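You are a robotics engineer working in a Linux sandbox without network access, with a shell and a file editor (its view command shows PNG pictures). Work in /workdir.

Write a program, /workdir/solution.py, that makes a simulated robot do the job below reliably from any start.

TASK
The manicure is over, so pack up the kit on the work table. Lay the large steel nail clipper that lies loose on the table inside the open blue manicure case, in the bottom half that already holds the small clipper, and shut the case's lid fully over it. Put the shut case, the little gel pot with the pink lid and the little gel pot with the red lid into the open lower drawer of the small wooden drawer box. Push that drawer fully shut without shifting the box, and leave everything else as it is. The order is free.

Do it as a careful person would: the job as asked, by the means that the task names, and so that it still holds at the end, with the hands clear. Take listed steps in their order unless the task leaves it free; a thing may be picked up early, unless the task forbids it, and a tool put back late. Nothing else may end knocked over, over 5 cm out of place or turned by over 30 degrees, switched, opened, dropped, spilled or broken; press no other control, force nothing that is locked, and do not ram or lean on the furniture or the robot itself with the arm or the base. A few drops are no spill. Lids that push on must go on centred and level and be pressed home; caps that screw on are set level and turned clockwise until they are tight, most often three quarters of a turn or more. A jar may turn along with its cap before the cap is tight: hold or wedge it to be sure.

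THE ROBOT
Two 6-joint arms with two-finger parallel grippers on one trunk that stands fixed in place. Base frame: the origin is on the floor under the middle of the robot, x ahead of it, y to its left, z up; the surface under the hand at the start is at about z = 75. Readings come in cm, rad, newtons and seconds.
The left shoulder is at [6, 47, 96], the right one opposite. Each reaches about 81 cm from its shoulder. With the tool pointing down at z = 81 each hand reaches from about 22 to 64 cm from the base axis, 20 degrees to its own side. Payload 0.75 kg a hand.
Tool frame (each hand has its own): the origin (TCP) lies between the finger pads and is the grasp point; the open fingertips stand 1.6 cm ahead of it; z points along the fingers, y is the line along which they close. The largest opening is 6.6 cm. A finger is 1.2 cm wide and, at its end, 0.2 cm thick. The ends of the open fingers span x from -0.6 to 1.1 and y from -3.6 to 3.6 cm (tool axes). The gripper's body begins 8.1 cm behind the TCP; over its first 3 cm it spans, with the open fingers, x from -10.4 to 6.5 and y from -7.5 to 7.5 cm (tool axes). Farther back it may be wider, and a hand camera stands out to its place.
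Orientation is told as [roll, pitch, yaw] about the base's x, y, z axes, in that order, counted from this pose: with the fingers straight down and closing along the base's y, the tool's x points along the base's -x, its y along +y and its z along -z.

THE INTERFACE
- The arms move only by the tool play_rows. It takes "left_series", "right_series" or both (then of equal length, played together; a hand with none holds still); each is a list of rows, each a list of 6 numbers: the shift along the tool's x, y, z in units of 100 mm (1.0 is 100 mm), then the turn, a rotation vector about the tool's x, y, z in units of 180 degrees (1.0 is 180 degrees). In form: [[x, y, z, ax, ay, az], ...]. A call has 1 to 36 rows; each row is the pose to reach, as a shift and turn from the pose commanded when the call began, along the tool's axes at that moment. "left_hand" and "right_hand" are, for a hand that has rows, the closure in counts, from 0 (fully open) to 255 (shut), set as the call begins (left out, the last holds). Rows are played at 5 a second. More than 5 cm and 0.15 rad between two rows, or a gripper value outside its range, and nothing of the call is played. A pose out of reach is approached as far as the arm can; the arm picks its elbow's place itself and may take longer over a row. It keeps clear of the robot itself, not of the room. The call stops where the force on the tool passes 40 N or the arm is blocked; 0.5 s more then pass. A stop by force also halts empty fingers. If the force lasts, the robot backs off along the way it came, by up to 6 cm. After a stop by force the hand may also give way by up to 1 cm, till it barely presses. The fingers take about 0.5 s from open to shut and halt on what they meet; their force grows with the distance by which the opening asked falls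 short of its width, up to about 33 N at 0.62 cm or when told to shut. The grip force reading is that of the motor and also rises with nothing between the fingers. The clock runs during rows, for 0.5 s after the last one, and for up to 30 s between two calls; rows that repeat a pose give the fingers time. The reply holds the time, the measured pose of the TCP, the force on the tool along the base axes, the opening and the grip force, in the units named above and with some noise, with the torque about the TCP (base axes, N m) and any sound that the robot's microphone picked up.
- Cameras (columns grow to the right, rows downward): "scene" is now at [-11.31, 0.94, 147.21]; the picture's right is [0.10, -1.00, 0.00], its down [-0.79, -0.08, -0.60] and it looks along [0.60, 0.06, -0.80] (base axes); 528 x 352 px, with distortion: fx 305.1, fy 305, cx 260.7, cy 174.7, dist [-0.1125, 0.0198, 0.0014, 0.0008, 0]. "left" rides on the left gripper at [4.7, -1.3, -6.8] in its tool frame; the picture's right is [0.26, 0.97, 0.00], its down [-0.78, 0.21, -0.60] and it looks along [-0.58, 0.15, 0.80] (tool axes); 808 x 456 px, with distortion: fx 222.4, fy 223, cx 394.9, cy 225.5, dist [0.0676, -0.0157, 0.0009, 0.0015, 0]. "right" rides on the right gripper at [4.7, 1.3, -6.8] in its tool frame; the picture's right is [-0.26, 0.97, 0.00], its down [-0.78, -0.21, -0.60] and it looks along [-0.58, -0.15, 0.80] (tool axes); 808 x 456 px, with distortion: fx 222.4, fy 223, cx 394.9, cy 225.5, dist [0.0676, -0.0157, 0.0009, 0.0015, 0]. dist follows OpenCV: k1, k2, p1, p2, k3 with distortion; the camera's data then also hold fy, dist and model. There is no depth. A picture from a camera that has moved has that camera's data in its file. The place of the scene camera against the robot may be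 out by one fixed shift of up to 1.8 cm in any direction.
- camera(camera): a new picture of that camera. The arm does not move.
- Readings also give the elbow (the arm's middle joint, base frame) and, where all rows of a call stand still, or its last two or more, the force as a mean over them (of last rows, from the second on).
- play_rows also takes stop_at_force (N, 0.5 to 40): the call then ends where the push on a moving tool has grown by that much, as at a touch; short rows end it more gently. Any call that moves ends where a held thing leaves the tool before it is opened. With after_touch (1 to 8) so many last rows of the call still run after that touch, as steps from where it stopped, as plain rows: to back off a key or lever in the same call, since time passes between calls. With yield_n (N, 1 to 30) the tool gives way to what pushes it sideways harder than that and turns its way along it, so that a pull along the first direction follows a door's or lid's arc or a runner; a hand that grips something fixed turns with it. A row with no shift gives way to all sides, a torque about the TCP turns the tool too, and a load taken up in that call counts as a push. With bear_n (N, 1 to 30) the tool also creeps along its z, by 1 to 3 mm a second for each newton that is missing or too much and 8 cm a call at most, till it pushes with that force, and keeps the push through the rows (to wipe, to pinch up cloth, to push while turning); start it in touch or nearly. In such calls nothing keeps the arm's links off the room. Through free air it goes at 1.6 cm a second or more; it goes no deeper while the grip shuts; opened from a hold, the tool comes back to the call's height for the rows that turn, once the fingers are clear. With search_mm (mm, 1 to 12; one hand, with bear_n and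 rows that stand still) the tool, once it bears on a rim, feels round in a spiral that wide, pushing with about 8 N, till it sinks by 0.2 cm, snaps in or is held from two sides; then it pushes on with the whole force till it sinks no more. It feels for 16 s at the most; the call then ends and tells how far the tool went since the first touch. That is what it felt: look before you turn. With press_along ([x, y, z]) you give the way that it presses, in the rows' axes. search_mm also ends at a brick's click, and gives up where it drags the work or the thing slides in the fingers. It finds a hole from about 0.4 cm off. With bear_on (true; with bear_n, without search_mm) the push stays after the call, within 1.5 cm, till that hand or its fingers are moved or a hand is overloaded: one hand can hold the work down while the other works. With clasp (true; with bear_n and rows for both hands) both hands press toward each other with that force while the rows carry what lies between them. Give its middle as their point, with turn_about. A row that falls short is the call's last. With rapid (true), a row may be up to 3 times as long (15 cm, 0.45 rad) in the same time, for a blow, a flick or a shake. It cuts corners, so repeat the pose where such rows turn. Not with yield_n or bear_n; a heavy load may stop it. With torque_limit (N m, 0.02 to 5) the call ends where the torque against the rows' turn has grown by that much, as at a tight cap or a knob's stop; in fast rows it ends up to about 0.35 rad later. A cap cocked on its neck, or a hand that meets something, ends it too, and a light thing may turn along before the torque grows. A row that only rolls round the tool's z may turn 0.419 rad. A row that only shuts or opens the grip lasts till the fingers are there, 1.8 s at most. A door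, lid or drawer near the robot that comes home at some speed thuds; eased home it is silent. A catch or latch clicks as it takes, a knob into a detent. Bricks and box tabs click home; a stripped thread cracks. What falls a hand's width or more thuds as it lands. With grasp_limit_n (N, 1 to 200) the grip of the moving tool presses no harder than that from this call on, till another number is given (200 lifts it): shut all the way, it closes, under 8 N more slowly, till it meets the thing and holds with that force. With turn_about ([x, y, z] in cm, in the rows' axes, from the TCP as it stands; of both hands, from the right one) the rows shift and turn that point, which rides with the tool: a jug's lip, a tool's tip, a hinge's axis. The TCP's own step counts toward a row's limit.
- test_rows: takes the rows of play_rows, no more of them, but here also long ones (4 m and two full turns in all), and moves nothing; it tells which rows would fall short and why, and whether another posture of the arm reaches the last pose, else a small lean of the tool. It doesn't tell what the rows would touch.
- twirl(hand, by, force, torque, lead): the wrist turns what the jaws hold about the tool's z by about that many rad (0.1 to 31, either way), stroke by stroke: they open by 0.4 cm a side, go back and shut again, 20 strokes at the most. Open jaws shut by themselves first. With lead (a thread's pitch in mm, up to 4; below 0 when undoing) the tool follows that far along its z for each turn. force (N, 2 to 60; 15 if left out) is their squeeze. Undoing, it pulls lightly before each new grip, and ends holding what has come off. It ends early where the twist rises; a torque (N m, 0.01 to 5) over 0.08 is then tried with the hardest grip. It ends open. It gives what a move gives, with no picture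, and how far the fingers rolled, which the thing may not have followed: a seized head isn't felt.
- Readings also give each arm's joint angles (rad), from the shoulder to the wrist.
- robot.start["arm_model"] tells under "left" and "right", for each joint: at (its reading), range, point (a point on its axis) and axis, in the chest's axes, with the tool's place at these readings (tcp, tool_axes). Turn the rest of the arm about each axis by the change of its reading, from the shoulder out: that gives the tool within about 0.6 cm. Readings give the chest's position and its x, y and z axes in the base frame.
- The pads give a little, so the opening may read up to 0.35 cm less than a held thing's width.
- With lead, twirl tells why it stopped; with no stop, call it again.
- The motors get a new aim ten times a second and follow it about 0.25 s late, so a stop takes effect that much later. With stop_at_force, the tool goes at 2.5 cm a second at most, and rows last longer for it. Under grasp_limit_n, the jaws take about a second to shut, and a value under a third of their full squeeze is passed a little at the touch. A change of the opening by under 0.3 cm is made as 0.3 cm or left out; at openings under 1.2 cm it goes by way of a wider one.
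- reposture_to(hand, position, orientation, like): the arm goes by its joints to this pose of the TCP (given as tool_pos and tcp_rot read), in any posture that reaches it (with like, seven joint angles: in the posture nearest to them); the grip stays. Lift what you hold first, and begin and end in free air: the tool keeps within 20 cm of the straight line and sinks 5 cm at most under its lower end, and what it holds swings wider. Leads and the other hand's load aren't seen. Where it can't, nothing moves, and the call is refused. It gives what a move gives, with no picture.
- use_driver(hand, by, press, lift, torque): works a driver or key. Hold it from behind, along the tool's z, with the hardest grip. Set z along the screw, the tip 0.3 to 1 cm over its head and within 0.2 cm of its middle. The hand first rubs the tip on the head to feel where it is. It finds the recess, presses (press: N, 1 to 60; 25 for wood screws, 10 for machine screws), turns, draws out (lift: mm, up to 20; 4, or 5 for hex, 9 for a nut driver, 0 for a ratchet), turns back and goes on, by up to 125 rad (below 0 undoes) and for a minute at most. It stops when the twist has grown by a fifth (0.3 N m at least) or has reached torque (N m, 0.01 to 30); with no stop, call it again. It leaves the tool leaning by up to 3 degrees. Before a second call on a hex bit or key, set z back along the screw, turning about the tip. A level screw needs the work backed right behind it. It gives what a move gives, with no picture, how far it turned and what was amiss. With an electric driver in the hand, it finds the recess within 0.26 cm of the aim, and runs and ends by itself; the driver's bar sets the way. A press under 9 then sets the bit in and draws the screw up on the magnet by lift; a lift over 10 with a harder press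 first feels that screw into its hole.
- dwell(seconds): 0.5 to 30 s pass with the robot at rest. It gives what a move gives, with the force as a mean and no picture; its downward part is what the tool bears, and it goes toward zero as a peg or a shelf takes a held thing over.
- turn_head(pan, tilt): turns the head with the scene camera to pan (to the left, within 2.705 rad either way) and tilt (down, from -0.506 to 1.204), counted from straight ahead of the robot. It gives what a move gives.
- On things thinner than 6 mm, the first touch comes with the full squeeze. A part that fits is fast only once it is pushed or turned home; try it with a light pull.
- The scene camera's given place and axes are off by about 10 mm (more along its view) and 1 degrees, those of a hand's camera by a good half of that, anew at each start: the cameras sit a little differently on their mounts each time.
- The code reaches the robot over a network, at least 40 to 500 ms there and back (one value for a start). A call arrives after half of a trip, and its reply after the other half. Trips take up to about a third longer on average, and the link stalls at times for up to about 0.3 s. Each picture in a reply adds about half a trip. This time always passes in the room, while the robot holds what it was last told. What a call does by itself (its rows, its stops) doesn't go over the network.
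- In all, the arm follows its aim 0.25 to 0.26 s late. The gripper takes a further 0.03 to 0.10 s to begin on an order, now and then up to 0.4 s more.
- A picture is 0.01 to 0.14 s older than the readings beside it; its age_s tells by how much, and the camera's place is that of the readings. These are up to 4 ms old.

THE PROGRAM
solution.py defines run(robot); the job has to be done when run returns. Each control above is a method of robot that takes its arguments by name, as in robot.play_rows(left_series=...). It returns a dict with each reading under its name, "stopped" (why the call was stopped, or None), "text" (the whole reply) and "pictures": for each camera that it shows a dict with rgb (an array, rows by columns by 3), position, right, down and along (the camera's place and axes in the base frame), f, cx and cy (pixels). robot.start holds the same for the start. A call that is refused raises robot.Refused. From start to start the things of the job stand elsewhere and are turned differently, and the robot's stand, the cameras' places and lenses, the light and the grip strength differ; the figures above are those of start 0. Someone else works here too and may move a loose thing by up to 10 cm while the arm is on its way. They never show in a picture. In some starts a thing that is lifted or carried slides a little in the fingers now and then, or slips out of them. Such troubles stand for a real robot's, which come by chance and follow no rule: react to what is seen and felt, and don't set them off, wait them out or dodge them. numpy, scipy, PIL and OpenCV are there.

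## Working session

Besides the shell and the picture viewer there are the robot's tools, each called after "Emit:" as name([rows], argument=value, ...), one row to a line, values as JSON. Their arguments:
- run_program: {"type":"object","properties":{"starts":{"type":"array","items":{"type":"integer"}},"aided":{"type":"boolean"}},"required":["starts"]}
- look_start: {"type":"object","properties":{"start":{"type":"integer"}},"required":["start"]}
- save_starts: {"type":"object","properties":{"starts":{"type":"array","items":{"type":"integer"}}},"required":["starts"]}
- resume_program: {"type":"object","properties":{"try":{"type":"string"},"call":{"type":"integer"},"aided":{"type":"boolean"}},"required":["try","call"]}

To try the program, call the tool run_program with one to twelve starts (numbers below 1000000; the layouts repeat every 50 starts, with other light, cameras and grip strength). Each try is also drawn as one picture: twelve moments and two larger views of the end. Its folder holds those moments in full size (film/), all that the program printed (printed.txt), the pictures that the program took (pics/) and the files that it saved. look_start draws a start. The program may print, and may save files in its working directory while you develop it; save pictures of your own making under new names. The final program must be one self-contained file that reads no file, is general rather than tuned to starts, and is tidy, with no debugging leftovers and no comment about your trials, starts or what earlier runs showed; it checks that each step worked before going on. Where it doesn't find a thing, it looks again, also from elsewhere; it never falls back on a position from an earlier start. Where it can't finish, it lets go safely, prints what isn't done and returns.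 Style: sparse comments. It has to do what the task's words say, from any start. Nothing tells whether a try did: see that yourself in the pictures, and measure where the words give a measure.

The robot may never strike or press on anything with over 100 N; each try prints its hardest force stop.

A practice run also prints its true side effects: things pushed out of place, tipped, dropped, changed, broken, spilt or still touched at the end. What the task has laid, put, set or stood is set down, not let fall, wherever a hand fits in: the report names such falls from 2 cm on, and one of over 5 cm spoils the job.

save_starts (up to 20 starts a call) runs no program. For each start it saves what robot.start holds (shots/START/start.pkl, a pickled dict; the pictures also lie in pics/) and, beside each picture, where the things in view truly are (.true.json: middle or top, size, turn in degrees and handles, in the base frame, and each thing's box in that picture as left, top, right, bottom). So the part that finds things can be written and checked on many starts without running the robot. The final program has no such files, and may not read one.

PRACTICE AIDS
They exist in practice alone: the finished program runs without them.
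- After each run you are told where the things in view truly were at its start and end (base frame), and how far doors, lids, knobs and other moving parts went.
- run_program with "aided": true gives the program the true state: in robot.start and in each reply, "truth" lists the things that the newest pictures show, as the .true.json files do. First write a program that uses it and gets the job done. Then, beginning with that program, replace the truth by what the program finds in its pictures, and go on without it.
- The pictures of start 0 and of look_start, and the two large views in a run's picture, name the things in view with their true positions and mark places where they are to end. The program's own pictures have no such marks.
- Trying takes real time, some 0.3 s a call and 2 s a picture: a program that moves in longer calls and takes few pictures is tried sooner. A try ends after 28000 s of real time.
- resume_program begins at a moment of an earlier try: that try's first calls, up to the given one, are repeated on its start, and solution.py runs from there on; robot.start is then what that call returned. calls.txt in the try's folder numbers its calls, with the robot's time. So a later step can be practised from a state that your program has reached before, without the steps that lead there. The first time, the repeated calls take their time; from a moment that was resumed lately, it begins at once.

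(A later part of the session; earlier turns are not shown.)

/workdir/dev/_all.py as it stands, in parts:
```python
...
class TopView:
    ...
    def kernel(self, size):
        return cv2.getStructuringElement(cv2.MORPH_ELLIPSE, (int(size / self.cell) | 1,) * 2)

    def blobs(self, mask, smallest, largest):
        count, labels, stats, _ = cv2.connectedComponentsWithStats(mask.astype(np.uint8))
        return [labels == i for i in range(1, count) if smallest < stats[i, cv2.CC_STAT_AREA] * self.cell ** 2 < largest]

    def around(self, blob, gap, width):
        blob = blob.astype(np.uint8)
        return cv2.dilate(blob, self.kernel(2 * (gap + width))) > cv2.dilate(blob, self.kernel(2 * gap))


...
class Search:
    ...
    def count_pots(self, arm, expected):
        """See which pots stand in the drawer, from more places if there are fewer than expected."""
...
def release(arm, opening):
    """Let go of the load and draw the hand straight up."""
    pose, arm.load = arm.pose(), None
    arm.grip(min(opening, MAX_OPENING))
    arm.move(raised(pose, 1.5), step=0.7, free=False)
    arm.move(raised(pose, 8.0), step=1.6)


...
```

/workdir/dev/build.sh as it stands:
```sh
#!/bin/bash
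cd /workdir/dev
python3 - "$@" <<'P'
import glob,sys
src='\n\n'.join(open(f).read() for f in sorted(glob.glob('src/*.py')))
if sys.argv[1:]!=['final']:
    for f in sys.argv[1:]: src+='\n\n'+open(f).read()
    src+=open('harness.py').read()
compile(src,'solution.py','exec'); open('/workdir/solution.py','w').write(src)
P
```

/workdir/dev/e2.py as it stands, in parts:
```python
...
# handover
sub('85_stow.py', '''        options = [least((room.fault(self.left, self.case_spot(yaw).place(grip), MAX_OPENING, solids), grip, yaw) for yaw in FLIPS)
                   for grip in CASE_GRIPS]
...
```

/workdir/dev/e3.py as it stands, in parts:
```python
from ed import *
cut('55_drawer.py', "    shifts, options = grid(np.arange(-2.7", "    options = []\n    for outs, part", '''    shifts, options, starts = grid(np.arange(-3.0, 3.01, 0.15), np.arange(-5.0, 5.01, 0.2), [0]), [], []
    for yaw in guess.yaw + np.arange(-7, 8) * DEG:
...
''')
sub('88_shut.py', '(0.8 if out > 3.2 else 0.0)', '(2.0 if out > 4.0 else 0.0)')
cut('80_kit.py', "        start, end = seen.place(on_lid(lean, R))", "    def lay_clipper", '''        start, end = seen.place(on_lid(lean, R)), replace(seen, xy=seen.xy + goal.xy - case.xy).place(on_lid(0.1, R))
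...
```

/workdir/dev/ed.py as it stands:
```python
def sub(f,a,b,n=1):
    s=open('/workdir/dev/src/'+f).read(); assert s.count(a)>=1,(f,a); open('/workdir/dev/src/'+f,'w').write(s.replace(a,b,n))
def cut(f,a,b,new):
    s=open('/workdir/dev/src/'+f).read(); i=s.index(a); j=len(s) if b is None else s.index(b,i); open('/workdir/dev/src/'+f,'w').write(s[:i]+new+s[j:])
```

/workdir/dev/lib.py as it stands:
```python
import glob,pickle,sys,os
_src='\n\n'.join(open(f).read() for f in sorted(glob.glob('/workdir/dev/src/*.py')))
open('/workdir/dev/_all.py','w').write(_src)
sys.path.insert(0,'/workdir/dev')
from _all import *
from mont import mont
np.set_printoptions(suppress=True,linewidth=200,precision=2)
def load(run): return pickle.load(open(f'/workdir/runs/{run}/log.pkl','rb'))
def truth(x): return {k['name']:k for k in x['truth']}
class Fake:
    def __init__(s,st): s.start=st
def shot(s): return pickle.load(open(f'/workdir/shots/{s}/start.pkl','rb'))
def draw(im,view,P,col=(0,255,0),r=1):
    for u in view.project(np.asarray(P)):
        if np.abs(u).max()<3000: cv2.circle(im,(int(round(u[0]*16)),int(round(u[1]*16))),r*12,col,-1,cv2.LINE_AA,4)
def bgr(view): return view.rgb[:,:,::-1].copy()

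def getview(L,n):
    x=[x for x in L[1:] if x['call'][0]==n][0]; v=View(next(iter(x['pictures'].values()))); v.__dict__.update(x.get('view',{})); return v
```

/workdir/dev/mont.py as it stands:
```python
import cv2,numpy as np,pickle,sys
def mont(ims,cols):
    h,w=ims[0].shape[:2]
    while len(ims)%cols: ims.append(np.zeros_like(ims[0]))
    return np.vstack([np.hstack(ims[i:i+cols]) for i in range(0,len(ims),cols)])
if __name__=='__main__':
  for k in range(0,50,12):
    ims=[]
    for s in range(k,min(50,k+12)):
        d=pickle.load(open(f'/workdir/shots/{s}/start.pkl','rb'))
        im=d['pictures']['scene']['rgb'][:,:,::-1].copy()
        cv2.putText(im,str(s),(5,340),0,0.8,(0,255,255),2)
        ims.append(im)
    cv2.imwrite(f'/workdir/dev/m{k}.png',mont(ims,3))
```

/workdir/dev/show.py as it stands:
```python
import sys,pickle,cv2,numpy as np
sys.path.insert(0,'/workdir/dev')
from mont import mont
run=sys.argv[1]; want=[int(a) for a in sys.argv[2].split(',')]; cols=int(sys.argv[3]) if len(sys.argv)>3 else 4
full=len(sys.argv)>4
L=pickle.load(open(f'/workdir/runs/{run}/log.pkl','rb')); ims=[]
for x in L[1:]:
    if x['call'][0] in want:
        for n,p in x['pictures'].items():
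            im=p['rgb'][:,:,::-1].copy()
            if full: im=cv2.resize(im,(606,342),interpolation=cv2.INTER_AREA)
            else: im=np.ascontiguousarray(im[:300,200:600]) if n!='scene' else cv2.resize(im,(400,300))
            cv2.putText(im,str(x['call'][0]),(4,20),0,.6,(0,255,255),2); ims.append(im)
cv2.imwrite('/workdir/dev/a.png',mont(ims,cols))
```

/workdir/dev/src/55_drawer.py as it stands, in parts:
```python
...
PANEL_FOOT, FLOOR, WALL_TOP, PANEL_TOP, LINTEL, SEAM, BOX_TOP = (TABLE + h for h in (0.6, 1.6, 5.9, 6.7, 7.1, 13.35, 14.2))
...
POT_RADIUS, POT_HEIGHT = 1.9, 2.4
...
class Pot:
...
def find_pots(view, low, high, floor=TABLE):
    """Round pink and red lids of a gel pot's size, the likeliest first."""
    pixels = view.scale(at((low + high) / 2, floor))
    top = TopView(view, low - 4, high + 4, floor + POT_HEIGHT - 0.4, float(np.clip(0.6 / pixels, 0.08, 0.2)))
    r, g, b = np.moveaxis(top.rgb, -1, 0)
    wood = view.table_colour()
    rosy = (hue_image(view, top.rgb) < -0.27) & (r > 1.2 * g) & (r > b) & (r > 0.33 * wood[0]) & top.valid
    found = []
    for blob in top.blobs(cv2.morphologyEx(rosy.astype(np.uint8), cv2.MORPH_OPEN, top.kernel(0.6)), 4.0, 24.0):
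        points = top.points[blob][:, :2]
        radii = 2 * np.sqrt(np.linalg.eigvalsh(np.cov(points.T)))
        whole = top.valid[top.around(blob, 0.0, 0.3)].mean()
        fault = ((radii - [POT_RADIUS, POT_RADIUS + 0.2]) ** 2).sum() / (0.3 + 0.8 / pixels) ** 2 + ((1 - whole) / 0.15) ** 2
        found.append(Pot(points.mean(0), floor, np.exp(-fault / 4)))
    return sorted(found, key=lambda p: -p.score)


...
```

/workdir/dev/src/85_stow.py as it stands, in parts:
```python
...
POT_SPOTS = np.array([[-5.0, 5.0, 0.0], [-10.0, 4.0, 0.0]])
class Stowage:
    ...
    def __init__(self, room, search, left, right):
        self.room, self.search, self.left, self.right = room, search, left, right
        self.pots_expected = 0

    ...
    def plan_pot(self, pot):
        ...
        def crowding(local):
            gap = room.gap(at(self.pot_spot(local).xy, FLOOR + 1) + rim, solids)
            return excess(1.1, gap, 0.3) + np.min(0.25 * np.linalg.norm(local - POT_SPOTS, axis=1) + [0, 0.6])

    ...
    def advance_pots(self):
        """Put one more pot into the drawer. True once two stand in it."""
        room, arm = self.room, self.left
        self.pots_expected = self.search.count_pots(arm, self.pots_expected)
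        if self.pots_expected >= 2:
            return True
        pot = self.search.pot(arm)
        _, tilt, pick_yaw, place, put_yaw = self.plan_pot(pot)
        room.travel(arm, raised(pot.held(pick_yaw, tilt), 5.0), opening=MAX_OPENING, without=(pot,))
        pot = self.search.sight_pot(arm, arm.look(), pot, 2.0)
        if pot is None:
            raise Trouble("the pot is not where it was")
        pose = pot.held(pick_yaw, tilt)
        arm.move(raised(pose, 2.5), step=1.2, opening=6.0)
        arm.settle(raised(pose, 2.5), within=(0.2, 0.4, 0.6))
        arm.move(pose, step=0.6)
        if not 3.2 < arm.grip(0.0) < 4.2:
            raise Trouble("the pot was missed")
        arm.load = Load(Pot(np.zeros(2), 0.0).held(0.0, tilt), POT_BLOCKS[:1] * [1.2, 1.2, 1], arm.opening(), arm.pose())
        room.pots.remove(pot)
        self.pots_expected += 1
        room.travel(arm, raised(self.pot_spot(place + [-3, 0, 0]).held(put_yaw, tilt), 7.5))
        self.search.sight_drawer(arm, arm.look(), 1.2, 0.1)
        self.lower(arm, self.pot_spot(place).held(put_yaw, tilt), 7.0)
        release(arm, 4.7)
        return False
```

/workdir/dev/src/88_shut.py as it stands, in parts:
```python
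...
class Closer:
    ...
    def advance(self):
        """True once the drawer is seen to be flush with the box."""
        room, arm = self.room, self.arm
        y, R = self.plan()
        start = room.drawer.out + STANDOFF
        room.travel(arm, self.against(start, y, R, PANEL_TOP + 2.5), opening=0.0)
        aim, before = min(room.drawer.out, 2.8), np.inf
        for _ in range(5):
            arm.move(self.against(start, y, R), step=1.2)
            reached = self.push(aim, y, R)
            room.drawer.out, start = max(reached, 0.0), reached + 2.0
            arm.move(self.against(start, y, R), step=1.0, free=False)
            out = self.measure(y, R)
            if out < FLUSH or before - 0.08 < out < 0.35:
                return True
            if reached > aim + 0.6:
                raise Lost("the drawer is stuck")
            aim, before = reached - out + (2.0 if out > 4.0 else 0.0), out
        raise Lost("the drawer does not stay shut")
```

Emit:
run_program(starts=[15,20,24,31,22,32], aided=true)

```text
start 15: the program ran to its end; ended at 382 s after 181 calls; force stops 0; side effects: none; picture: runs/016_start15/film.png
truly, at the start (base frame, cm): manicure case middle [44.4, 0.7, 75.6], turned 174.0 degrees; blue manicure case lid middle [44.0, -3.4, 79.1], turned to 93.1 degrees (shut 0.0, open 180.0); inside of the drawer box lower drawer top [44.8, 15.0, 76.6], turned -90.0 degrees; pink gel pot middle [37.0, 37.0, 76.0], turned -90.0 degrees; red gel pot middle [27.0, 35.0, 76.0], turned -90.0 degrees; drawer box lower drawer middle [44.5, 15.0, 77.8], slid to 14.0 (shut 0.0, open 14.5); pink gel pot lid middle [37.0, 37.0, 76.9], turned -90.0 degrees; lid middle [54.5, 37.5, 79.8], turned -70.0 degrees; blue set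 pusher elastic middle [44.2, -3.3, 81.0], slid to -0.0 (shut 0.0, open 0.6); blue set ear pick elastic middle [44.2, -3.2, 80.0], slid to -0.0 (shut 0.0, open 0.6); silver ring middle [47.1, 38.1, 75.2], turned -90.0 degrees; gold ring middle [46.0, 40.7, 75.2], turned -90.0 degrees; blue set tweezers elastic middle [44.2, -3.2, 78.8], slid to -0.0 (shut 0.0, open 0.6); body butter jar middle [54.5, 37.5, 77.5], turned -70.0 degrees; red gel pot lid middle [27.0, 35.0, 76.9], turned -90.0 degrees; blue set file elastic middle [44.2, -3.0, 77.5], slid to -0.0 (shut 0.0, open 0.6)
truly, at the end (base frame, cm): drawer box lower drawer middle [58.6, 15.0, 77.8], slid to 0.0 (shut 0.0, open 14.5); gold ring middle [46.0, 40.7, 75.2], turned -90.0 degrees; gel brush middle [47.3, -45.1, 75.4], turned -86.0 degrees; silver ring middle [47.1, 38.1, 75.2], turned -90.0 degrees; lid middle [54.5, 37.5, 79.8], turned -70.0 degrees; dial middle [56.0, -45.0, 79.8], turned to 0.0 degrees (shut 0.0, open 355.0); practice nail on a white stand middle [40.0, -63.0, 76.6], turned -90.0 degrees; night light switch middle [33.6, -70.0, 81.4], turned to -10.0 degrees (shut -10.0, open 10.0); body butter jar middle [54.5, 37.5, 77.5], turned -70.0 degrees; soak bowl middle [52.5, 51.5, 78.4], turned -90.0 degrees; kitchen timer middle [56.0, -45.0, 76.7], turned -90.0 degrees; blue gel pot lid middle [56.5, -34.9, 76.9], turned -76.0 degrees; night light middle [33.2, -70.0, 77.3], turned -90.0 degrees; blue gel pot middle [56.5, -34.9, 76.0], turned -76.0 degrees; practice nail on a black stand middle [40.0, -68.0, 76.6], turned -90.0 degrees; trinket dish middle [51.0, -61.5, 76.2], turned -90.0 degrees
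truly, parts that move: blue manicure case lid turns from 0 (shut) to 180 (open) degrees: 93.1 at the start, -0 to 97.6 on the way, 1 at the end; drawer box lower drawer slides from 0 (shut) to 145 (open) mm: 140 at the start, -0 to 140.3 on the way, 0 at the end; blue set pusher elastic slides from 0 (shut) to 6 (open) mm: -0 at the start, -0 to -0 on the way, -0 at the end; blue set ear pick elastic slides from 0 (shut) to 6 (open) mm: -0 at the start, -0 to -0 on the way, -0 at the end; blue set tweezers elastic slides from 0 (shut) to 6 (open) mm: -0 at the start, -0 to 0.1 on the way, -0 at the end; blue set file elastic slides from 0 (shut) to 6 (open) mm: -0 at the start, -0 to -0 on the way, -0 at the end; blue set small nail clipper lever turns from 0 (shut) to 174 (open) degrees: -0 at the start, -0 to -0 on the way, -0 at the end; blue set small clipper elastic slides from 0 (shut) to 6 (open) mm: 2.4 at the start, 2.4 to 2.4 on the way, 2.4 at the end

start 20: the program ran to its end; ended at 329 s after 181 calls; force stops 0; side effects: none; picture: runs/016_start20/film.png
truly, at the start (base frame, cm): large nail clipper middle [36.4, -37.9, 75.1], turned -177.0 degrees; manicure case middle [43.7, -2.9, 75.7], turned 151.0 degrees; blue manicure case lid middle [41.7, -6.5, 79.1], turned to 92.3 degrees (shut 0.0, open 180.0); inside of the drawer box lower drawer top [44.8, 15.0, 76.6], turned -90.0 degrees; pink gel pot middle [37.0, 37.0, 76.0], turned -90.0 degrees; red gel pot middle [27.0, 35.0, 76.0], turned -90.0 degrees; drawer box lower drawer middle [44.5, 15.0, 77.8], slid to 14.0 (shut 0.0, open 14.5); drawer box upper drawer middle [58.5, 15.0, 84.4], slid to 0.0 (shut 0.0, open 14.5); lid middle [54.5, 37.5, 79.8], turned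 -70.0 degrees; small drawer box middle [61.0, 15.0, 82.1], turned -90.0 degrees; body butter jar middle [54.5, 37.5, 77.5], turned -70.0 degrees; pink gel pot lid middle [37.0, 37.0, 76.9], turned -90.0 degrees; silver ring middle [47.1, 38.1, 75.2], turned -90.0 degrees; gold ring middle [46.0, 40.7, 75.2], turned -90.0 degrees; blue set small nail clipper lever middle [44.0, -4.5, 75.8], turned to -0.0 degrees (shut 0.0, open 174.0); blue set small nail clipper jaw middle [44.0, -4.6, 75.7], turned to -0.0 degrees (shut 0.0, open 2.0)
truly, at the end (base frame, cm): drawer box lower drawer middle [58.6, 15.0, 77.8], slid to 0.0 (shut 0.0, open 14.5); gel brush middle [47.3, -45.0, 75.4], turned -86.0 degrees; gold ring middle [46.0, 40.7, 75.2], turned -90.0 degrees; silver ring middle [47.1, 38.1, 75.2], turned -90.0 degrees; lid middle [54.5, 37.5, 79.8], turned -70.0 degrees; dial middle [56.0, -45.0, 79.8], turned to 0.0 degrees (shut 0.0, open 355.0); practice nail on a white stand middle [40.0, -63.0, 76.6], turned -90.0 degrees; night light switch middle [33.6, -70.0, 81.4], turned to -10.0 degrees (shut -10.0, open 10.0); body butter jar middle [54.5, 37.5, 77.5], turned -70.0 degrees; kitchen timer middle [56.0, -45.0, 76.7], turned -90.0 degrees; soak bowl middle [52.5, 51.5, 78.4], turned -90.0 degrees; blue gel pot lid middle [56.5, -34.9, 76.9], turned -76.0 degrees; night light middle [33.2, -70.0, 77.3], turned -90.0 degrees; blue gel pot middle [56.5, -34.9, 76.0], turned -76.0 degrees; practice nail on a black stand middle [40.0, -68.0, 76.6], turned -90.0 degrees; trinket dish middle [51.0, -61.5, 76.2], turned -90.0 degrees
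truly, parts that move: blue manicure case lid turns from 0 (shut) to 180 (open) degrees: 92.3 at the start, -0 to 92.4 on the way, 1 at the end; drawer box lower drawer slides from 0 (shut) to 145 (open) mm: 140 at the start, -0 to 140 on the way, 0 at the end; drawer box upper drawer slides from 0 (shut) to 145 (open) mm: 0 at the start, 0 to 0 on the way, 0 at the end; blue set small nail clipper lever turns from 0 (shut) to 174 (open) degrees: -0 at the start, -0 to -0 on the way, -0 at the end; blue set small nail clipper jaw turns from 0 (shut) to 2 (open) degrees: -0 at the start, -0 to -0 on the way, -0 at the end; blue set small clipper elastic slides from 0 (shut) to 6 (open) mm: 2.4 at the start, 2.4 to 2.4 on the way, 2.4 at the end; blue set spare elastic slides from 0 (shut) to 6 (open) mm: -0 at the start, -0 to -0 on the way, -0 at the end; blue set large clipper elastic slides from 0 (shut) to 6 (open) mm: -0 at the start, -0 to 2.1 on the way, 2 at the end

start 24: the program ran to its end; ended at 326 s after 178 calls; force stops 0; side effects: none; picture: runs/016_start24/film.png
truly, at the start (base frame, cm): manicure case middle [48.4, -5.8, 75.7], turned -49.0 degrees; blue manicure case lid middle [51.5, -3.0, 79.1], turned to 92.3 degrees (shut 0.0, open 180.0); inside of the drawer box lower drawer top [49.8, 15.0, 76.6], turned -90.0 degrees; pink gel pot middle [42.0, 37.0, 76.0], turned -90.0 degrees; red gel pot middle [32.0, 35.0, 76.0], turned -90.0 degrees; drawer box lower drawer middle [49.5, 15.0, 77.8], slid to 14.0 (shut 0.0, open 14.5); pink gel pot lid middle [42.0, 37.0, 76.9], turned -90.0 degrees; red gel pot lid middle [32.0, 35.0, 76.9], turned -90.0 degrees; silver ring middle [52.1, 38.1, 75.2], turned -90.0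 degrees; drawer box upper drawer middle [63.5, 15.0, 84.4], slid to 0.0 (shut 0.0, open 14.5); lid middle [59.5, 37.5, 79.8], turned -70.0 degrees; gold ring middle [51.0, 40.7, 75.2], turned -90.0 degrees; blue set pusher elastic middle [51.3, -2.9, 81.0], slid to -0.0 (shut 0.0, open 0.6); blue case clasp button middle [46.0, -7.9, 76.2], slid to -0.0 (shut 0.0, open 0.2); blue set ear pick elastic middle [51.2, -3.0, 79.9], slid to -0.0 (shut 0.0, open 0.6); body butter jar middle [59.5, 37.5, 77.5], turned -70.0 degrees
truly, at the end (base frame, cm): drawer box lower drawer middle [63.5, 15.0, 77.8], slid to 0.0 (shut 0.0, open 14.5); gel brush middle [52.3, -45.1, 75.4], turned -86.0 degrees; gold ring middle [51.0, 40.7, 75.2], turned -90.0 degrees; silver ring middle [52.1, 38.1, 75.2], turned -90.0 degrees; night light switch middle [38.6, -70.0, 81.4], turned to -10.0 degrees (shut -10.0, open 10.0); practice nail on a white stand middle [45.0, -63.0, 76.6], turned -90.0 degrees; night light middle [38.2, -70.0, 77.3], turned -90.0 degrees; lid middle [59.5, 37.5, 79.8], turned -70.0 degrees; dial middle [61.0, -45.0, 79.8], turned to 0.0 degrees (shut 0.0, open 355.0); practice nail on a black stand middle [45.0, -68.0, 76.6], turned -90.0 degrees; body butter jar middle [59.5, 37.5, 77.5], turned -70.0 degrees; soak bowl middle [57.5, 51.5, 78.4], turned -90.0 degrees; kitchen timer middle [61.0, -45.0, 76.7], turned -90.0 degrees; blue gel pot lid middle [61.5, -34.9, 76.9], turned -76.0 degrees; blue gel pot middle [61.5, -34.9, 76.0], turned -76.0 degrees; trinket dish middle [56.0, -61.5, 76.2], turned -90.0 degrees
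truly, parts that move: blue manicure case lid turns from 0 (shut) to 180 (open) degrees: 92.3 at the start, -0 to 92.3 on the way, 1 at the end; drawer box lower drawer slides from 0 (shut) to 145 (open) mm: 140 at the start, 0 to 140 on the way, 0 at the end; drawer box upper drawer slides from 0 (shut) to 145 (open) mm: 0 at the start, 0 to 0 on the way, 0 at the end; blue set pusher elastic slides from 0 (shut) to 6 (open) mm: -0 at the start, -0 to -0 on the way, -0 at the end; blue case clasp button slides from 0 (shut) to 2 (open) mm: -0 at the start, -0 to -0 on the way, -0 at the end; blue set ear pick elastic slides from 0 (shut) to 6 (open) mm: -0 at the start, -0 to -0 on the way, -0 at the end; blue set large clipper elastic slides from 0 (shut) to 6 (open) mm: -0 at the start, -0 to 2.1 on the way, 2 at the end; blue set tweezers elastic slides from 0 (shut) to 6 (open) mm: -0 at the start, -0 to -0 on the way, -0 at the end

start 31: the program ran to its end; ended at 292 s after 153 calls; force stops 0; side effects: none; picture: runs/016_start31/film.png
truly, at the start (base frame, cm): large nail clipper middle [42.6, -35.4, 75.1], turned 92.0 degrees; manicure case middle [53.2, -6.0, 75.7], turned 124.0 degrees; blue manicure case lid middle [49.7, -8.3, 79.1], turned to 92.3 degrees (shut 0.0, open 180.0); inside of the drawer box lower drawer top [49.8, 20.0, 76.6], turned -90.0 degrees; pink gel pot middle [42.0, 42.0, 76.0], turned -90.0 degrees; red gel pot middle [32.0, 40.0, 76.0], turned -90.0 degrees; drawer box lower drawer middle [49.5, 20.0, 77.8], slid to 14.0 (shut 0.0, open 14.5); drawer box upper drawer middle [63.5, 20.0, 84.4], slid to 0.0 (shut 0.0, open 14.5); red gel pot lid middle [32.0, 40.0, 76.9], turned -90.0 degrees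; pink gel pot lid middle [42.0, 42.0, 76.9], turned -90.0 degrees; small drawer box middle [66.0, 20.0, 82.1], turned -90.0 degrees; blue set small nail clipper lever middle [52.7, -7.5, 75.8], turned to -0.0 degrees (shut 0.0, open 174.0); blue set small nail clipper jaw middle [52.7, -7.6, 75.7], turned to -0.0 degrees (shut 0.0, open 2.0); blue set small clipper elastic middle [52.9, -7.9, 75.7], slid to 0.24 (shut 0.0, open 0.6); small nail clipper middle [53.0, -8.0, 75.5], turned 124.0 degrees; blue set spare elastic middle [54.0, -7.2, 75.5], slid to -0.0 (shut 0.0, open 0.6)
truly, at the end (base frame, cm): drawer box lower drawer middle [63.7, 20.0, 77.8], slid to 0.0 (shut 0.0, open 14.5); night light switch middle [38.6, -65.0, 81.4], turned to -10.0 degrees (shut -10.0, open 10.0); practice nail on a white stand middle [45.0, -58.0, 76.6], turned -90.0 degrees; night light middle [38.2, -65.0, 77.3], turned -90.0 degrees; gel brush middle [52.3, -40.1, 75.4], turned -86.0 degrees; gold ring middle [51.0, 45.7, 75.2], turned -90.0 degrees; silver ring middle [52.1, 43.1, 75.2], turned -90.0 degrees; practice nail on a black stand middle [45.0, -63.0, 76.6], turned -90.0 degrees; lid middle [59.5, 42.5, 79.8], turned -70.0 degrees; dial middle [61.0, -40.0, 79.8], turned to 0.0 degrees (shut 0.0, open 355.0); trinket dish middle [56.0, -56.5, 76.2], turned -90.0 degrees; practice nail on a green stand middle [45.0, -68.0, 76.6], turned -90.0 degrees; body butter jar middle [59.5, 42.5, 77.5], turned -70.0 degrees; kitchen timer middle [61.0, -40.0, 76.7], turned -90.0 degrees; soak bowl middle [57.5, 56.5, 78.4], turned -90.0 degrees; brush pot middle [64.5, -48.5, 79.9], turned -90.0 degrees
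truly, parts that move: blue manicure case lid turns from 0 (shut) to 180 (open) degrees: 92.3 at the start, -0 to 94.2 on the way, 1 at the end; drawer box lower drawer slides from 0 (shut) to 145 (open) mm: 140 at the start, -0 to 140.5 on the way, 0 at the end; drawer box upper drawer slides from 0 (shut) to 145 (open) mm: 0 at the start, 0 to 0 on the way, 0 at the end; blue set small nail clipper lever turns from 0 (shut) to 174 (open) degrees: -0 at the start, -0 to -0 on the way, -0 at the end; blue set small nail clipper jaw turns from 0 (shut) to 2 (open) degrees: -0 at the start, -0 to -0 on the way, -0 at the end; blue set small clipper elastic slides from 0 (shut) to 6 (open) mm: 2.4 at the start, 2.4 to 2.4 on the way, 2.4 at the end; blue set spare elastic slides from 0 (shut) to 6 (open) mm: -0 at the start, -0 to -0 on the way, -0 at the end; blue set tweezers elastic slides from 0 (shut) to 6 (open) mm: -0 at the start, -0 to -0 on the way, -0 at the end

start 22: the program ran to its end; ended at 321 s after 185 calls; force stops 0; side effects: none; picture: runs/016_start22/film.png
truly, at the start (base frame, cm): large nail clipper middle [32.9, -22.1, 75.1], turned -92.0 degrees; manicure case middle [50.2, -11.4, 75.7], turned -142.0 degrees; blue manicure case lid middle [52.7, -14.7, 79.1], turned to 92.3 degrees (shut 0.0, open 180.0); inside of the drawer box lower drawer top [44.8, 10.0, 76.6], turned -90.0 degrees; pink gel pot middle [37.0, 32.0, 76.0], turned -90.0 degrees; red gel pot middle [27.0, 30.0, 76.0], turned -90.0 degrees; drawer box lower drawer middle [44.5, 10.0, 77.8], slid to 14.0 (shut 0.0, open 14.5); blue set large nail clipper lever middle [32.9, -22.7, 75.4], turned to -0.0 degrees (shut 0.0, open 174.0); blue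 set large nail clipper jaw middle [32.9, -22.6, 75.3], turned to -0.0 degrees (shut 0.0, open 2.0); blue case clasp button middle [48.2, -8.9, 76.2], slid to -0.0 (shut 0.0, open 0.2); red gel pot lid middle [27.0, 30.0, 76.9], turned -90.0 degrees; blue set tweezers elastic middle [52.8, -14.4, 78.8], slid to -0.0 (shut 0.0, open 0.6); pink gel pot lid middle [37.0, 32.0, 76.9], turned -90.0 degrees; blue set file elastic middle [52.7, -14.3, 77.5], slid to -0.0 (shut 0.0, open 0.6); blue set large clipper elastic middle [50.4, -9.5, 75.6], slid to -0.0 (shut 0.0, open 0.6); drawer box upper drawer middle [58.5, 10.0, 84.4], slid to 0.0 (shut 0.0, open 14.5)
truly, at the end (base frame, cm): drawer box lower drawer middle [58.5, 10.0, 77.8], slid to 0.0 (shut 0.0, open 14.5); gold ring middle [46.0, 35.7, 75.2], turned -90.0 degrees; silver ring middle [47.1, 33.1, 75.2], turned -90.0 degrees; gel brush middle [47.3, -50.0, 75.4], turned -86.0 degrees; lid middle [54.5, 32.5, 79.8], turned -70.0 degrees; soak bowl middle [52.5, 46.5, 78.4], turned -90.0 degrees; dial middle [56.0, -50.0, 79.8], turned to 0.0 degrees (shut 0.0, open 355.0); body butter jar middle [54.5, 32.5, 77.5], turned -70.0 degrees; blue gel pot lid middle [56.5, -39.9, 76.9], turned -76.0 degrees; kitchen timer middle [56.0, -50.0, 76.7], turned -90.0 degrees; blue gel pot middle [56.5, -39.9, 76.0], turned -76.0 degrees; practice nail on a white stand middle [40.0, -68.0, 76.6], turned -90.0 degrees; night light switch middle [33.6, -75.0, 81.4], turned to -10.0 degrees (shut -10.0, open 10.0); brush pot middle [59.5, -58.5, 79.9], turned -90.0 degrees; night light middle [33.2, -75.0, 77.3], turned -90.0 degrees; kettle switch middle [63.8, -46.7, 78.8], turned to 0.0 degrees (shut 0.0, open 14.0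)
truly, parts that move: blue manicure case lid turns from 0 (shut) to 180 (open) degrees: 92.3 at the start, -0 to 92.3 on the way, 1 at the end; drawer box lower drawer slides from 0 (shut) to 145 (open) mm: 140 at the start, -0 to 140 on the way, 0 at the end; blue set large nail clipper lever turns from 0 (shut) to 174 (open) degrees: -0 at the start, -0 to -0 on the way, -0 at the end; blue set large nail clipper jaw turns from 0 (shut) to 2 (open) degrees: -0 at the start, -0 to -0 on the way, -0 at the end; blue case clasp button slides from 0 (shut) to 2 (open) mm: -0 at the start, -0 to -0 on the way, -0 at the end; blue set tweezers elastic slides from 0 (shut) to 6 (open) mm: -0 at the start, -0 to -0 on the way, -0 at the end; blue set file elastic slides from 0 (shut) to 6 (open) mm: -0 at the start, -0 to -0 on the way, -0 at the end; blue set large clipper elastic slides from 0 (shut) to 6 (open) mm: -0 at the start, -0 to 2.1 on the way, 2 at the end

start 32: the program ran to its end; ended at 373 s after 174 calls; force stops 0; side effects: none; picture: runs/016_start32/film.png
truly, at the start (base frame, cm): large nail clipper middle [44.6, -29.3, 75.1], turned -27.0 degrees; manicure case middle [48.2, -14.0, 75.7], turned -70.0 degrees; blue manicure case lid middle [52.1, -12.6, 79.1], turned to 92.3 degrees (shut 0.0, open 180.0); inside of the drawer box lower drawer top [44.8, 15.0, 76.6], turned -90.0 degrees; pink gel pot middle [37.0, 37.0, 76.0], turned -90.0 degrees; red gel pot middle [27.0, 35.0, 76.0], turned -90.0 degrees; drawer box lower drawer middle [44.5, 15.0, 77.8], slid to 14.0 (shut 0.0, open 14.5); pink gel pot lid middle [37.0, 37.0, 76.9], turned -90.0 degrees; drawer box upper drawer middle [58.5, 15.0, 84.4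], slid to 0.0 (shut 0.0, open 14.5); red gel pot lid middle [27.0, 35.0, 76.9], turned -90.0 degrees; lid middle [54.5, 37.5, 79.8], turned -70.0 degrees; blue case clasp button middle [45.2, -15.0, 76.2], slid to -0.0 (shut 0.0, open 0.2); silver ring middle [47.1, 38.1, 75.2], turned -90.0 degrees; blue set large clipper elastic middle [46.4, -13.1, 75.6], slid to -0.0 (shut 0.0, open 0.6); blue set ear pick elastic middle [51.9, -12.4, 79.9], slid to -0.0 (shut 0.0, open 0.6); gold ring middle [46.0, 40.7, 75.2], turned -90.0 degrees
truly, at the end (base frame, cm): manicure case middle [45.3, 10.3, 77.1], turned 0.0 degrees; blue manicure case lid middle [45.3, 10.3, 78.4], turned to 1.0 degrees (shut 0.0, open 180.0); inside of the drawer box lower drawer top [44.8, 15.0, 76.6], turned -90.0 degrees; red gel pot middle [44.8, 19.9, 77.6], turned 154.0 degrees; drawer box lower drawer middle [44.5, 15.0, 77.8], slid to 13.99 (shut 0.0, open 14.5); gold ring middle [46.0, 40.7, 75.2], turned -90.0 degrees; silver ring middle [47.1, 38.1, 75.2], turned -90.0 degrees; gel brush middle [47.3, -45.1, 75.4], turned -86.0 degrees; pink gel pot lid middle [41.0, 18.5, 78.5], turned -120.0 degrees; red gel pot lid middle [44.8, 19.9, 78.5], turned 154.0 degrees; lid middle [54.5, 37.5, 79.8], turned -70.0 degrees; dial middle [56.0, -45.0, 79.8], turned to 0.0 degrees (shut 0.0, open 355.0); practice nail on a white stand middle [40.0, -63.0, 76.6], turned -90.0 degrees; night light switch middle [33.6, -70.0, 81.4], turned to -10.0 degrees (shut -10.0, open 10.0); body butter jar middle [54.5, 37.5, 77.5], turned -70.0 degrees; soak bowl middle [52.5, 51.5, 78.4], turned -90.0 degrees
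truly, parts that move: blue manicure case lid turns from 0 (shut) to 180 (open) degrees: 92.3 at the start, -0 to 92.3 on the way, 1 at the end; drawer box lower drawer slides from 0 (shut) to 145 (open) mm: 140 at the start, 139.9 to 140 on the way, 139.9 at the end; drawer box upper drawer slides from 0 (shut) to 145 (open) mm: 0 at the start, 0 to 0 on the way, 0 at the end; blue case clasp button slides from 0 (shut) to 2 (open) mm: -0 at the start, -0 to -0 on the way, -0 at the end; blue set large clipper elastic slides from 0 (shut) to 6 (open) mm: -0 at the start, -0 to 2.1 on the way, 2 at the end; blue set ear pick elastic slides from 0 (shut) to 6 (open) mm: -0 at the start, -0 to -0 on the way, -0 at the end; blue set spare elastic slides from 0 (shut) to 6 (open) mm: -0 at the start, -0 to -0 on the way, -0 at the end; blue set tweezers elastic slides from 0 (shut) to 6 (open) mm: -0 at the start, -0 to -0 on the way, -0 at the end
Not done: putting the pots into the drawer, shutting the drawer (a gel pot is not to be found within the left hand's reach).
```

```bash
cd /workdir/dev; python3 rep.py 016; for s in 15 20 24 22; do echo == $s; grep -A22 '>> drag' ../runs/016_start$s/out.txt | grep -E ' T |sight_case' | cut -c1-150 | tr -s ' ' | tr '\n' ';'; echo; done;  grep -A60 '>> advance_pots' ../runs/016_start32/out.txt | tail -62 | cut -c1-170 | head -40
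```

```text
016_start15 drag@16 clip@28 lid@54 press@57 hand@64 take@64 set@70 take@88 set@95 pot@108 pot@130 pot@151 front 3.36/0.70 front -0.01/0.71 letgo@180
    low: case@41:0.57 drawer@120:0.51 drawer@142:0.41
    end: out -0.0 box shift 0.1 0.0 manicure [-6.8 -4.1] z77.1 t0 pink [-10.9   3.7] z77.6 t0 red [-4.7  5.2] z77.6 t0 lid 1.0 clip-case [ 75.8 170.    9. ]
016_start20 drag@16 clip@32 lid@56 press@59 hand@66 take@66 set@72 take@89 set@95 pot@109 pot@131 pot@153 front 2.89/0.75 front 0.01/0.70 letgo@180
    end: out -0.0 box shift 0.1 0.0 manicure [-6.7 -4.4] z77.1 t0 pink [-10.    3.8] z77.6 t0 red [-5.1  4.8] z77.6 t0 lid 1.0 clip-case [ 75.7 -31.    7. ]
016_start22 drag@16 clip@32 lid@58 press@61 hand@68 take@68 set@74 take@92 set@98 pot@112 pot@134 pot@156 front 2.68/0.76 front -0.00/0.70 letgo@184
    end: out -0.0 box shift 0.0 0.0 manicure [-7.  -4.4] z77.1 t0 pink [-9.9  4.1] z77.6 t0 red [-5.5  5. ] z77.6 t0 lid 1.0 clip-case [  75.8 -142.     8. ]
016_start24 drag@16 clip@31 lid@58 press@61 hand@69 take@69 set@75 take@93 set@99 pot@113 pot@133 pot@154 front 2.09/0.71 front 0.01/0.68 letgo@177
    end: out 0.0 box shift 0.0 0.0 manicure [-6.9 -4.3] z77.1 t0 pink [-10.2   4.3] z77.6 t0 red [-5.3  5. ] z77.6 t0 lid 1.0 clip-case [ 75.7 -50.    7. ]
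016_start31 drag@12 clip@26 lid@51 press@54 take@65 set@72 pot@86 pot@108 pot@129 front 3.73/0.72 front -0.01/0.72 letgo@152
    low: drawer@120:0.42
    end: out 0.0 box shift 0.2 0.0 manicure [-7.1 -4.7] z77.1 t0 pink [-10.2   3.9] z77.6 t0 red [-5.2  4.7] z77.6 t0 lid 1.0 clip-case [ 75.8 123.    8. ]
016_start32 drag@16 clip@32 lid@57 press@60 hand@68 take@68 set@74 take@92 set@98 pot@111 pot@132 pot@154 !!a gel pot is not to be found within the left hand's reach letgo@174
    printed: Not done: putting the pots into the drawer, shutting the drawer (a gel pot is not to be found within the left hand's reach).
    end: out 13.99 box shift -0.0 0.0 manicure [-6.7 -4.7] z77.1 t0 pink [-11.    3.5] z77.6 t0 red [-7.2  4.9] z77.6 t0 lid 1.0 clip-case [ 75.8 -71.    8. ]
== 15
 = sight_case R[ 3.71 -2.57 -0.46] Case([44.4 1.29] yaw -180.5 lid 94 fl 75.0 s 0.76); T manicure case [44.5, 0.8, 75.6] 174.0 2; T icure case lid [44.0, -3.6, 79.0] 97.6; T manicure case [36.0, -13.1, 75.8] 173.0 4; T icure case lid [35.6, -16.5, 79.8] 87.7; T manicure case [36.0, -13.2, 75.7] 173.0 4; T icure case lid [35.5, -17.1, 79.2] 87.8; = sight_case R[ 2.82 -2.58 -0.28] Case([ 36.07 -12.83] yaw -181.0 lid 90 fl 75.0 s 0.82);
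== 20
 = sight_case R[ 2.16 -0.3 0.37] Case([44.09 -2.88] yaw 152.0 lid 92 fl 75.0 s 0.64); T icure case lid [41.8, -6.3, 79.1] 86.8; T manicure case [43.6, -10.8, 75.7] 151.0 1; T icure case lid [41.9, -13.9, 79.5] 85.4; T manicure case [43.7, -10.9, 75.6] 151.0 0; T icure case lid [42.0, -14.0, 79.3] 84.6; T manicure case [43.6, -11.1, 75.6] 151.0 1; T icure case lid [41.9, -14.1, 79.3] 83.9; T manicure case [43.6, -11.0, 75.7] 151.0 0; T icure case lid [41.9, -14.1, 79.5] 84.6; T manicure case [43.8, -10.8, 75.9] 151.0 5; T icure case lid [42.1, -13.9, 80.0] 90.7;
== 24
 = sight_case R[-0.08 1.17 -0.44] Case([48.18 -5.27] yaw -49.0 lid 93 fl 75.0 s 0.80); T manicure case [48.2, -5.9, 75.7] -49.0 4; T icure case lid [50.3, -4.0, 79.2] 67.2; T manicure case [41.8, -16.3, 75.7] -48.0 1; T icure case lid [44.6, -13.9, 79.5] 87.1; T manicure case [42.1, -16.1, 75.7] -48.0 2; T icure case lid [44.8, -13.8, 79.3] 83.5; T manicure case [41.9, -16.4, 75.7] -49.0 1; T icure case lid [44.7, -14.0, 79.4] 85.2; T manicure case [42.4, -15.7, 76.0] -48.0 7; T icure case lid [45.0, -13.5, 80.1] 92.2; T manicure case [42.6, -15.6, 75.7] -48.0 4;
== 22
 = sight_case R[ 1.98 -1.3 0.02] Case([ 50.1 -11.59] yaw -139.9 lid 94 fl 75.0 s 0.73); T manicure case [50.2, -11.5, 75.8] -142.0 6; T icure case lid [52.6, -14.5, 79.1] 84.9; T manicure case [42.0, -11.3, 75.7] -142.0 2; T icure case lid [44.2, -14.0, 79.5] 86.8; T manicure case [42.1, -11.2, 75.7] -142.0 1; T icure case lid [44.3, -14.0, 79.5] 85.8; T manicure case [42.1, -11.3, 75.7] -142.0 1; T icure case lid [44.3, -14.1, 79.5] 85.7; T manicure case [42.0, -11.4, 75.7] -142.0 1; T icure case lid [44.2, -14.1, 79.5] 85.6; T manicure case [42.1, -11.3, 75.8] -142.0 2;
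139 play l 3 304.2 [36.59, 36.67, 79.75] [  -2  -19 -150] F [1 0 6] op 5.97
140 play l 5 306.2 [36.77, 36.81, 77.2] [  -1  -19 -150] F [ 4 -1  6] op 5.97
141 play l 4 308.1 [36.74, 36.82, 77.16] [  -1  -19 -150] F [-2  0  8] op 3.67
      T pink gel pot [37.0, 36.9, 76.1] -90.0 0
142 play l 8 310.6 [36.75, 36.9, 85.55] [  -1  -19 -150] F [ -3   0 -12] op 3.67
      T pink gel pot [37.0, 36.9, 84.5] -90.0 0
143 play l 14 314.4 [37.66, 19.25, 86.19] [  -2  -19 -179] F [-16  12   0] op 3.67
      T pink gel pot [37.9, 19.2, 85.1] -121.0 0
144 camera left
  = fit_drawer (Drawer([51.52 13.8 ] yaw -4.0 out 14.11 s 0.64), [ 0.    0.01 -0.11])
>> lower . L[-1.78 -0.06  0.24] ([40.44 18.57 77.47], R[  0. -20. 180.]) 7.00
145 play l 4 316.9 [40.38, 18.5, 85.76] [  -2  -19 -180] F [-18  12  -1] op 3.67
      T pink gel pot [40.6, 18.5, 84.7] -121.0 0
146 play l 8 319.4 [40.6, 18.59, 79.86] [  -2  -19 -180] F [ 4 -4  5] op 3.67
      T pink gel pot [40.9, 18.6, 78.8] -121.0 0
147 play l 1 320.6 [40.59, 18.58, 79.44] [  -2  -19 -180] F [ 2 -2  6] op 3.67
      T pink gel pot [40.9, 18.6, 78.4] -121.0 0
148 play l 1 321.7 [40.63, 18.62, 79.21] [  -2  -19 -180] F [ 4 -3  5] op 3.67
      T pink gel pot [40.9, 18.6, 78.1] -121.0 0
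149 play l 2 323.1 [40.62, 18.62, 78.82] [  -2  -19 -180] F [ 4 -4  5] op 3.67
      T pink gel pot [40.9, 18.6, 77.7] -121.0 0
150 play l 1 324.2 [40.63, 18.6, 78.71] [  -2  -19 -180] F [ 4 -3  9] op 3.67
      T pink gel pot [40.9, 18.6, 77.6] -121.0 0
151 play l 2 325.5 [40.65, 18.55, 78.65] [  -1  -19 -180] F [ 1  0 12] op 3.67
      T icure case lid [45.2, 10.3, 78.3] 1.0
      T pink gel pot [40.9, 18.5, 77.6] -120.0 0
  = touch_down L[-1.78 -0.06  0.24] -0.24
152 play l 4 327.4 [40.64, 18.56, 78.34] [  -1  -19 -180] F [ 2 -1 10] op 4.66
      T icure case lid [45.3, 10.3, 78.4] 1.0
      T pink gel pot [41.0, 18.5, 77.6] -120.0 0
153 play l 3 329.0 [40.71, 18.5, 79.82] [  -2  -19 -179] F [ 3 -1 -8] op 4.67
154 play l 7 331.3 [40.77, 18.51, 86.24] [  -2  -19 -180] F [ 4 -3 -8] op 4.67
>> advance_pots .
155 play l 33 338.8 [43.89, 14.52, 93.66] [ 2 -1 -4] F [-17  15  -4] op 6.56
156 camera left
  = fit_drawer (Drawer([51.71 14.38] yaw -3.4 out 13.93 s 0.68), [-0.   -0.01  0.08])
  = fit_shut_case (Case([45.11 10.14] yaw -3.1 lid 0 fl 76.6 s 0.90), [ 0.01 -0.   -0.26])
157 play l 4 341.3 [40.87, 12.64, 93.86] [ 2 -1 -4] F [ 18 -19   2] op 6.56
158 camera left
  = fit_drawer (Drawer([51.98 14.19] yaw -3.3 out 14.24 s 0.67), [-0.   -0.    0.04])
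```

```bash
cd /workdir/dev; awk '/^111 /,/^138 /' ../runs/016_start32/out.txt | cut -c1-150; python3 show.py 016_start32 122,134,144,156 2 full
```

```text
111 camera left
  = fit_shut_case (Case([45.4  10.08] yaw -3.2 lid 0 fl 76.6 s 0.86), [ 0.   -0.02  0.16])
  = sight_case L[-1.13 -0.23 -0.01] Case([45.4  10.08] yaw -3.2 lid 0 fl 76.6 s 0.86)
>> advance_pots .
112 play l 7 245.8 [44.55, 14.75, 94.15] [ 1 -1 -4] F [-18  14  -5] op 6.6
113 camera left
  = fit_drawer (Drawer([51.3  14.55] yaw -3.3 out 13.97 s 0.80), [-0.    0.02  0.28])
  = fit_shut_case (Case([44.69 10.23] yaw -2.7 lid 0 fl 76.6 s 0.90), [ 0.   -0.   -0.21])
  = count_pots L[-2.07  0.47  0.28] 0
114 play l 12 250.0 [26.47, 35.47, 87.95] [  2  -2 -30] F [11 -9 -2] op 6.6
115 camera left
  = sight_pot L[-2.07  0.47  0.28] Pot([26.87 34.96] s 0.97)
116 play l 9 253.5 [27.21, 34.4, 82.22] [  2  10 -59] F [ 3 -2  8] op 6.6
117 camera left
  = sight_pot L[-2.07  0.47  0.28] Pot([27.07 34.91] s 0.96)
118 play l 5 256.1 [27.38, 34.39, 79.53] [  2  10 -60] F [ 3 -3  8] op 6.0
119 play l 5 258.1 [27.38, 34.54, 77.04] [  2  11 -59] F [3 0 7] op 6.0
120 play l 4 260.0 [27.37, 34.54, 76.99] [  2  11 -59] F [ 3 -2  7] op 3.71
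      T red gel pot [27.0, 35.0, 76.1] -90.0 0
121 play l 8 262.5 [27.4, 34.41, 85.81] [  2  10 -60] F [  0   0 -13] op 3.71
      T red gel pot [26.9, 34.7, 84.8] -90.0 1
122 play l 22 267.8 [40.88, 20.1, 85.92] [ -1  12 180] F [-12   9   2] op 3.67
      T red gel pot [41.3, 20.3, 84.9] 154.0 1
123 camera left
  = fit_drawer (Drawer([51.35 14.19] yaw -4.0 out 13.97 s 0.71), [ 0.   -0.01 -0.01])
>> lower . L[-1.43  0.05  0.27] ([44.91 19.66 77.42], R[  0.  10. 180.]) 7.00
124 play l 5 270.4 [44.11, 19.48, 85.53] [ -1  11 179] F [-14  10   0] op 3.67
      T red gel pot [44.6, 19.6, 84.6] 153.0 0
125 play l 8 272.9 [44.19, 19.78, 79.73] [ -1  11 180] F [ 2 -3  6] op 3.67
      T red gel pot [44.6, 20.0, 78.8] 154.0 0
126 play l 2 274.3 [44.15, 19.72, 79.21] [ -1  11 180] F [ 4 -2  6] op 3.67
      T red gel pot [44.6, 19.9, 78.3] 153.0 0
127 play l 1 275.4 [44.04, 19.69, 78.81] [ -1  11 180] F [0 1 5] op 3.67
      T red gel pot [44.5, 19.9, 77.8] 153.0 1
128 play l 1 276.5 [44.21, 19.71, 78.63] [ -1  11 180] F [-12  10   6] op 3.67
      T red gel pot [44.6, 19.9, 77.7] 154.0 1
129 play l 2 277.9 [44.34, 19.67, 78.61] [  -1   11 -180] F [ 5 -5 11] op 3.67
      T red gel pot [44.8, 19.9, 77.6] 154.0 0
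  = touch_down L[-1.43  0.05  0.27] -0.03
130 play l 4 279.8 [44.2, 19.74, 78.25] [  -1   11 -180] F [ 3 -4  8] op 4.66
131 play l 3 281.3 [44.17, 19.82, 79.27] [ -1  10 180] F [ -2   0 -10] op 4.67
      T x lower drawer [44.5, 15.0, 77.8] 13.99
132 play l 7 283.6 [44.12, 19.7, 85.84] [ -1  10 180] F [ -2   1 -10] op 4.67
>> advance_pots .
133 play l 30 290.6 [43.81, 14.68, 93.6] [ 1 -1 -4] F [ 2  0 -7] op 6.56
134 camera left
  = fit_drawer (Drawer([51.7  14.42] yaw -3.2 out 14.11 s 0.70), [-0.01 -0.01  0.09])
  = fit_shut_case (Case([45.1  10.12] yaw -2.9 lid 0 fl 76.6 s 0.88), [ 0.01  0.   -0.21])
  = count_pots L[-1.47 -0.61  0.36] 1
135 play l 11 294.4 [36.31, 37.65, 87.8] [  1   0 -17] F [15 -6 -2] op 6.56
136 camera left
  = sight_pot L[-1.47 -0.61  0.36] Pot([37.01 36.93] s 0.98)
137 play l 29 302.0 [36.87, 36.9, 82.22] [  -1  -19 -149] F [3 0 7] op 6.56
138 camera left
```

```bash
cd /workdir/dev; cat > e4.py <<'EOF'
from ed import *
sub('88_shut.py', '(2.0 if out > 4.0 else 0.0)', '(1.8 if out > 3.2 else 0.03)')
cut('55_drawer.py', "    for blob in top.blobs(cv2.morphologyEx(rosy", "    return sorted(found, key=lambda p", '''    for blob in top.blobs(cv2.morphologyEx(rosy.astype(np.uint8), cv2.MORPH_OPEN, top.kernel(0.6)), 4.0, 36.0):
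        points = top.points[blob][:, :2]
        along = points @ np.linalg.eigh(np.cov(points.T))[1][:, 1]
        middle = (along.min() + along.max()) / 2
        whole = top.valid[top.around(blob, 0.0, 0.3)].mean()
        for lid in (points[along < middle], points[along >= middle]) if np.ptp(along) > 3.3 * POT_RADIUS else (points,):
            radii = 2 * np.sqrt(np.linalg.eigvalsh(np.cov(lid.T)))
            fault = ((radii - [POT_RADIUS, POT_RADIUS + 0.2]) ** 2).sum() / (0.3 + 0.8 / pixels) ** 2 + ((1 - whole) / 0.15) ** 2
            found.append(Pot(lid.mean(0), floor, np.exp(-fault / 4)))
''')
sub('85_stow.py', 'np.min(0.25 * np.linalg.norm(local - POT_SPOTS, axis=1) + [0, 0.6])', 'np.min(0.6 * np.linalg.norm(local - POT_SPOTS, axis=1) + [0, 0.4])')
sub('85_stow.py', 'self.pots_expected = 0', 'self.pots_set_down = 0')
sub('85_stow.py', '''        self.pots_expected = self.search.count_pots(arm, self.pots_expected)
        if self.pots_expected >= 2:
            return True
        pot = self.search.pot(arm)
''', '''        if self.search.count_pots(arm, self.pots_set_down) >= 2:
            return True
        try:
            pot = self.search.pot(arm)
        except Lost:
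            if self.pots_set_down >= 2:
                return True
            raise
''')
sub('85_stow.py', "        self.pots_expected += 1\n", "")
sub('85_stow.py', "        release(arm, 4.7)\n", "        self.pots_set_down += 1\n        release(arm, 4.7)\n")
EOF
python3 e4.py; cat > t26.py <<'EOF'
from lib import *
L=load('016_start32')
for n in (156,158,160):
    v=getview(L,n); print(find_pots(v,np.array([36.,-1]),np.array([56.,31]),FLOOR))
EOF
python3 t26.py; python3 t16.py | cut -d'|' -f3- | sed 's/ [0-9]*s$//' | sort | uniq -c
```

```text
[Pot(xy=array([45.03, 19.82]), floor=76.6, score=np.float64(0.9881961739589848)), Pot(xy=array([41.13, 18.71]), floor=76.6, score=np.float64(0.9803886325495693))]
[Pot(xy=array([45.42, 19.61]), floor=76.6, score=np.float64(0.9969438212032612)), Pot(xy=array([41.51, 18.47]), floor=76.6, score=np.float64(0.9832037654336458))]
[Pot(xy=array([41.22, 18.63]), floor=76.6, score=np.float64(0.982210846834523)), Pot(xy=array([45.17, 19.76]), floor=76.6, score=np.float64(0.9791485695279922))]
      5  0.0 pot 0.4 t-20 240>210 | 0.0 pot 0.5 t10 210>180
      2  0.0 pot 0.4 t-20 240>210 | 0.0 pot 1.4 t10 210>180
      9  0.0 pot 0.4 t-20 270>210 | 0.0 pot 0.5 t10 210>180
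     19  0.0 pot 0.5 t-20 300>210 | 0.0 pot 0.5 t10 210>180
      8  0.0 pot 0.5 t10 180>180 | 0.0 pot 0.8 t-20 240>210
      1  0.0 pot 0.6 t-20 90>180 | 0.0 pot 1.8 t0 210>180
      6  0.3 pot 1.4 t-20 0>210 | 0.0 pot 0.5 t10 210>180
```

```bash
cd /workdir/dev; ./build.sh
```

```text
(no output)
```

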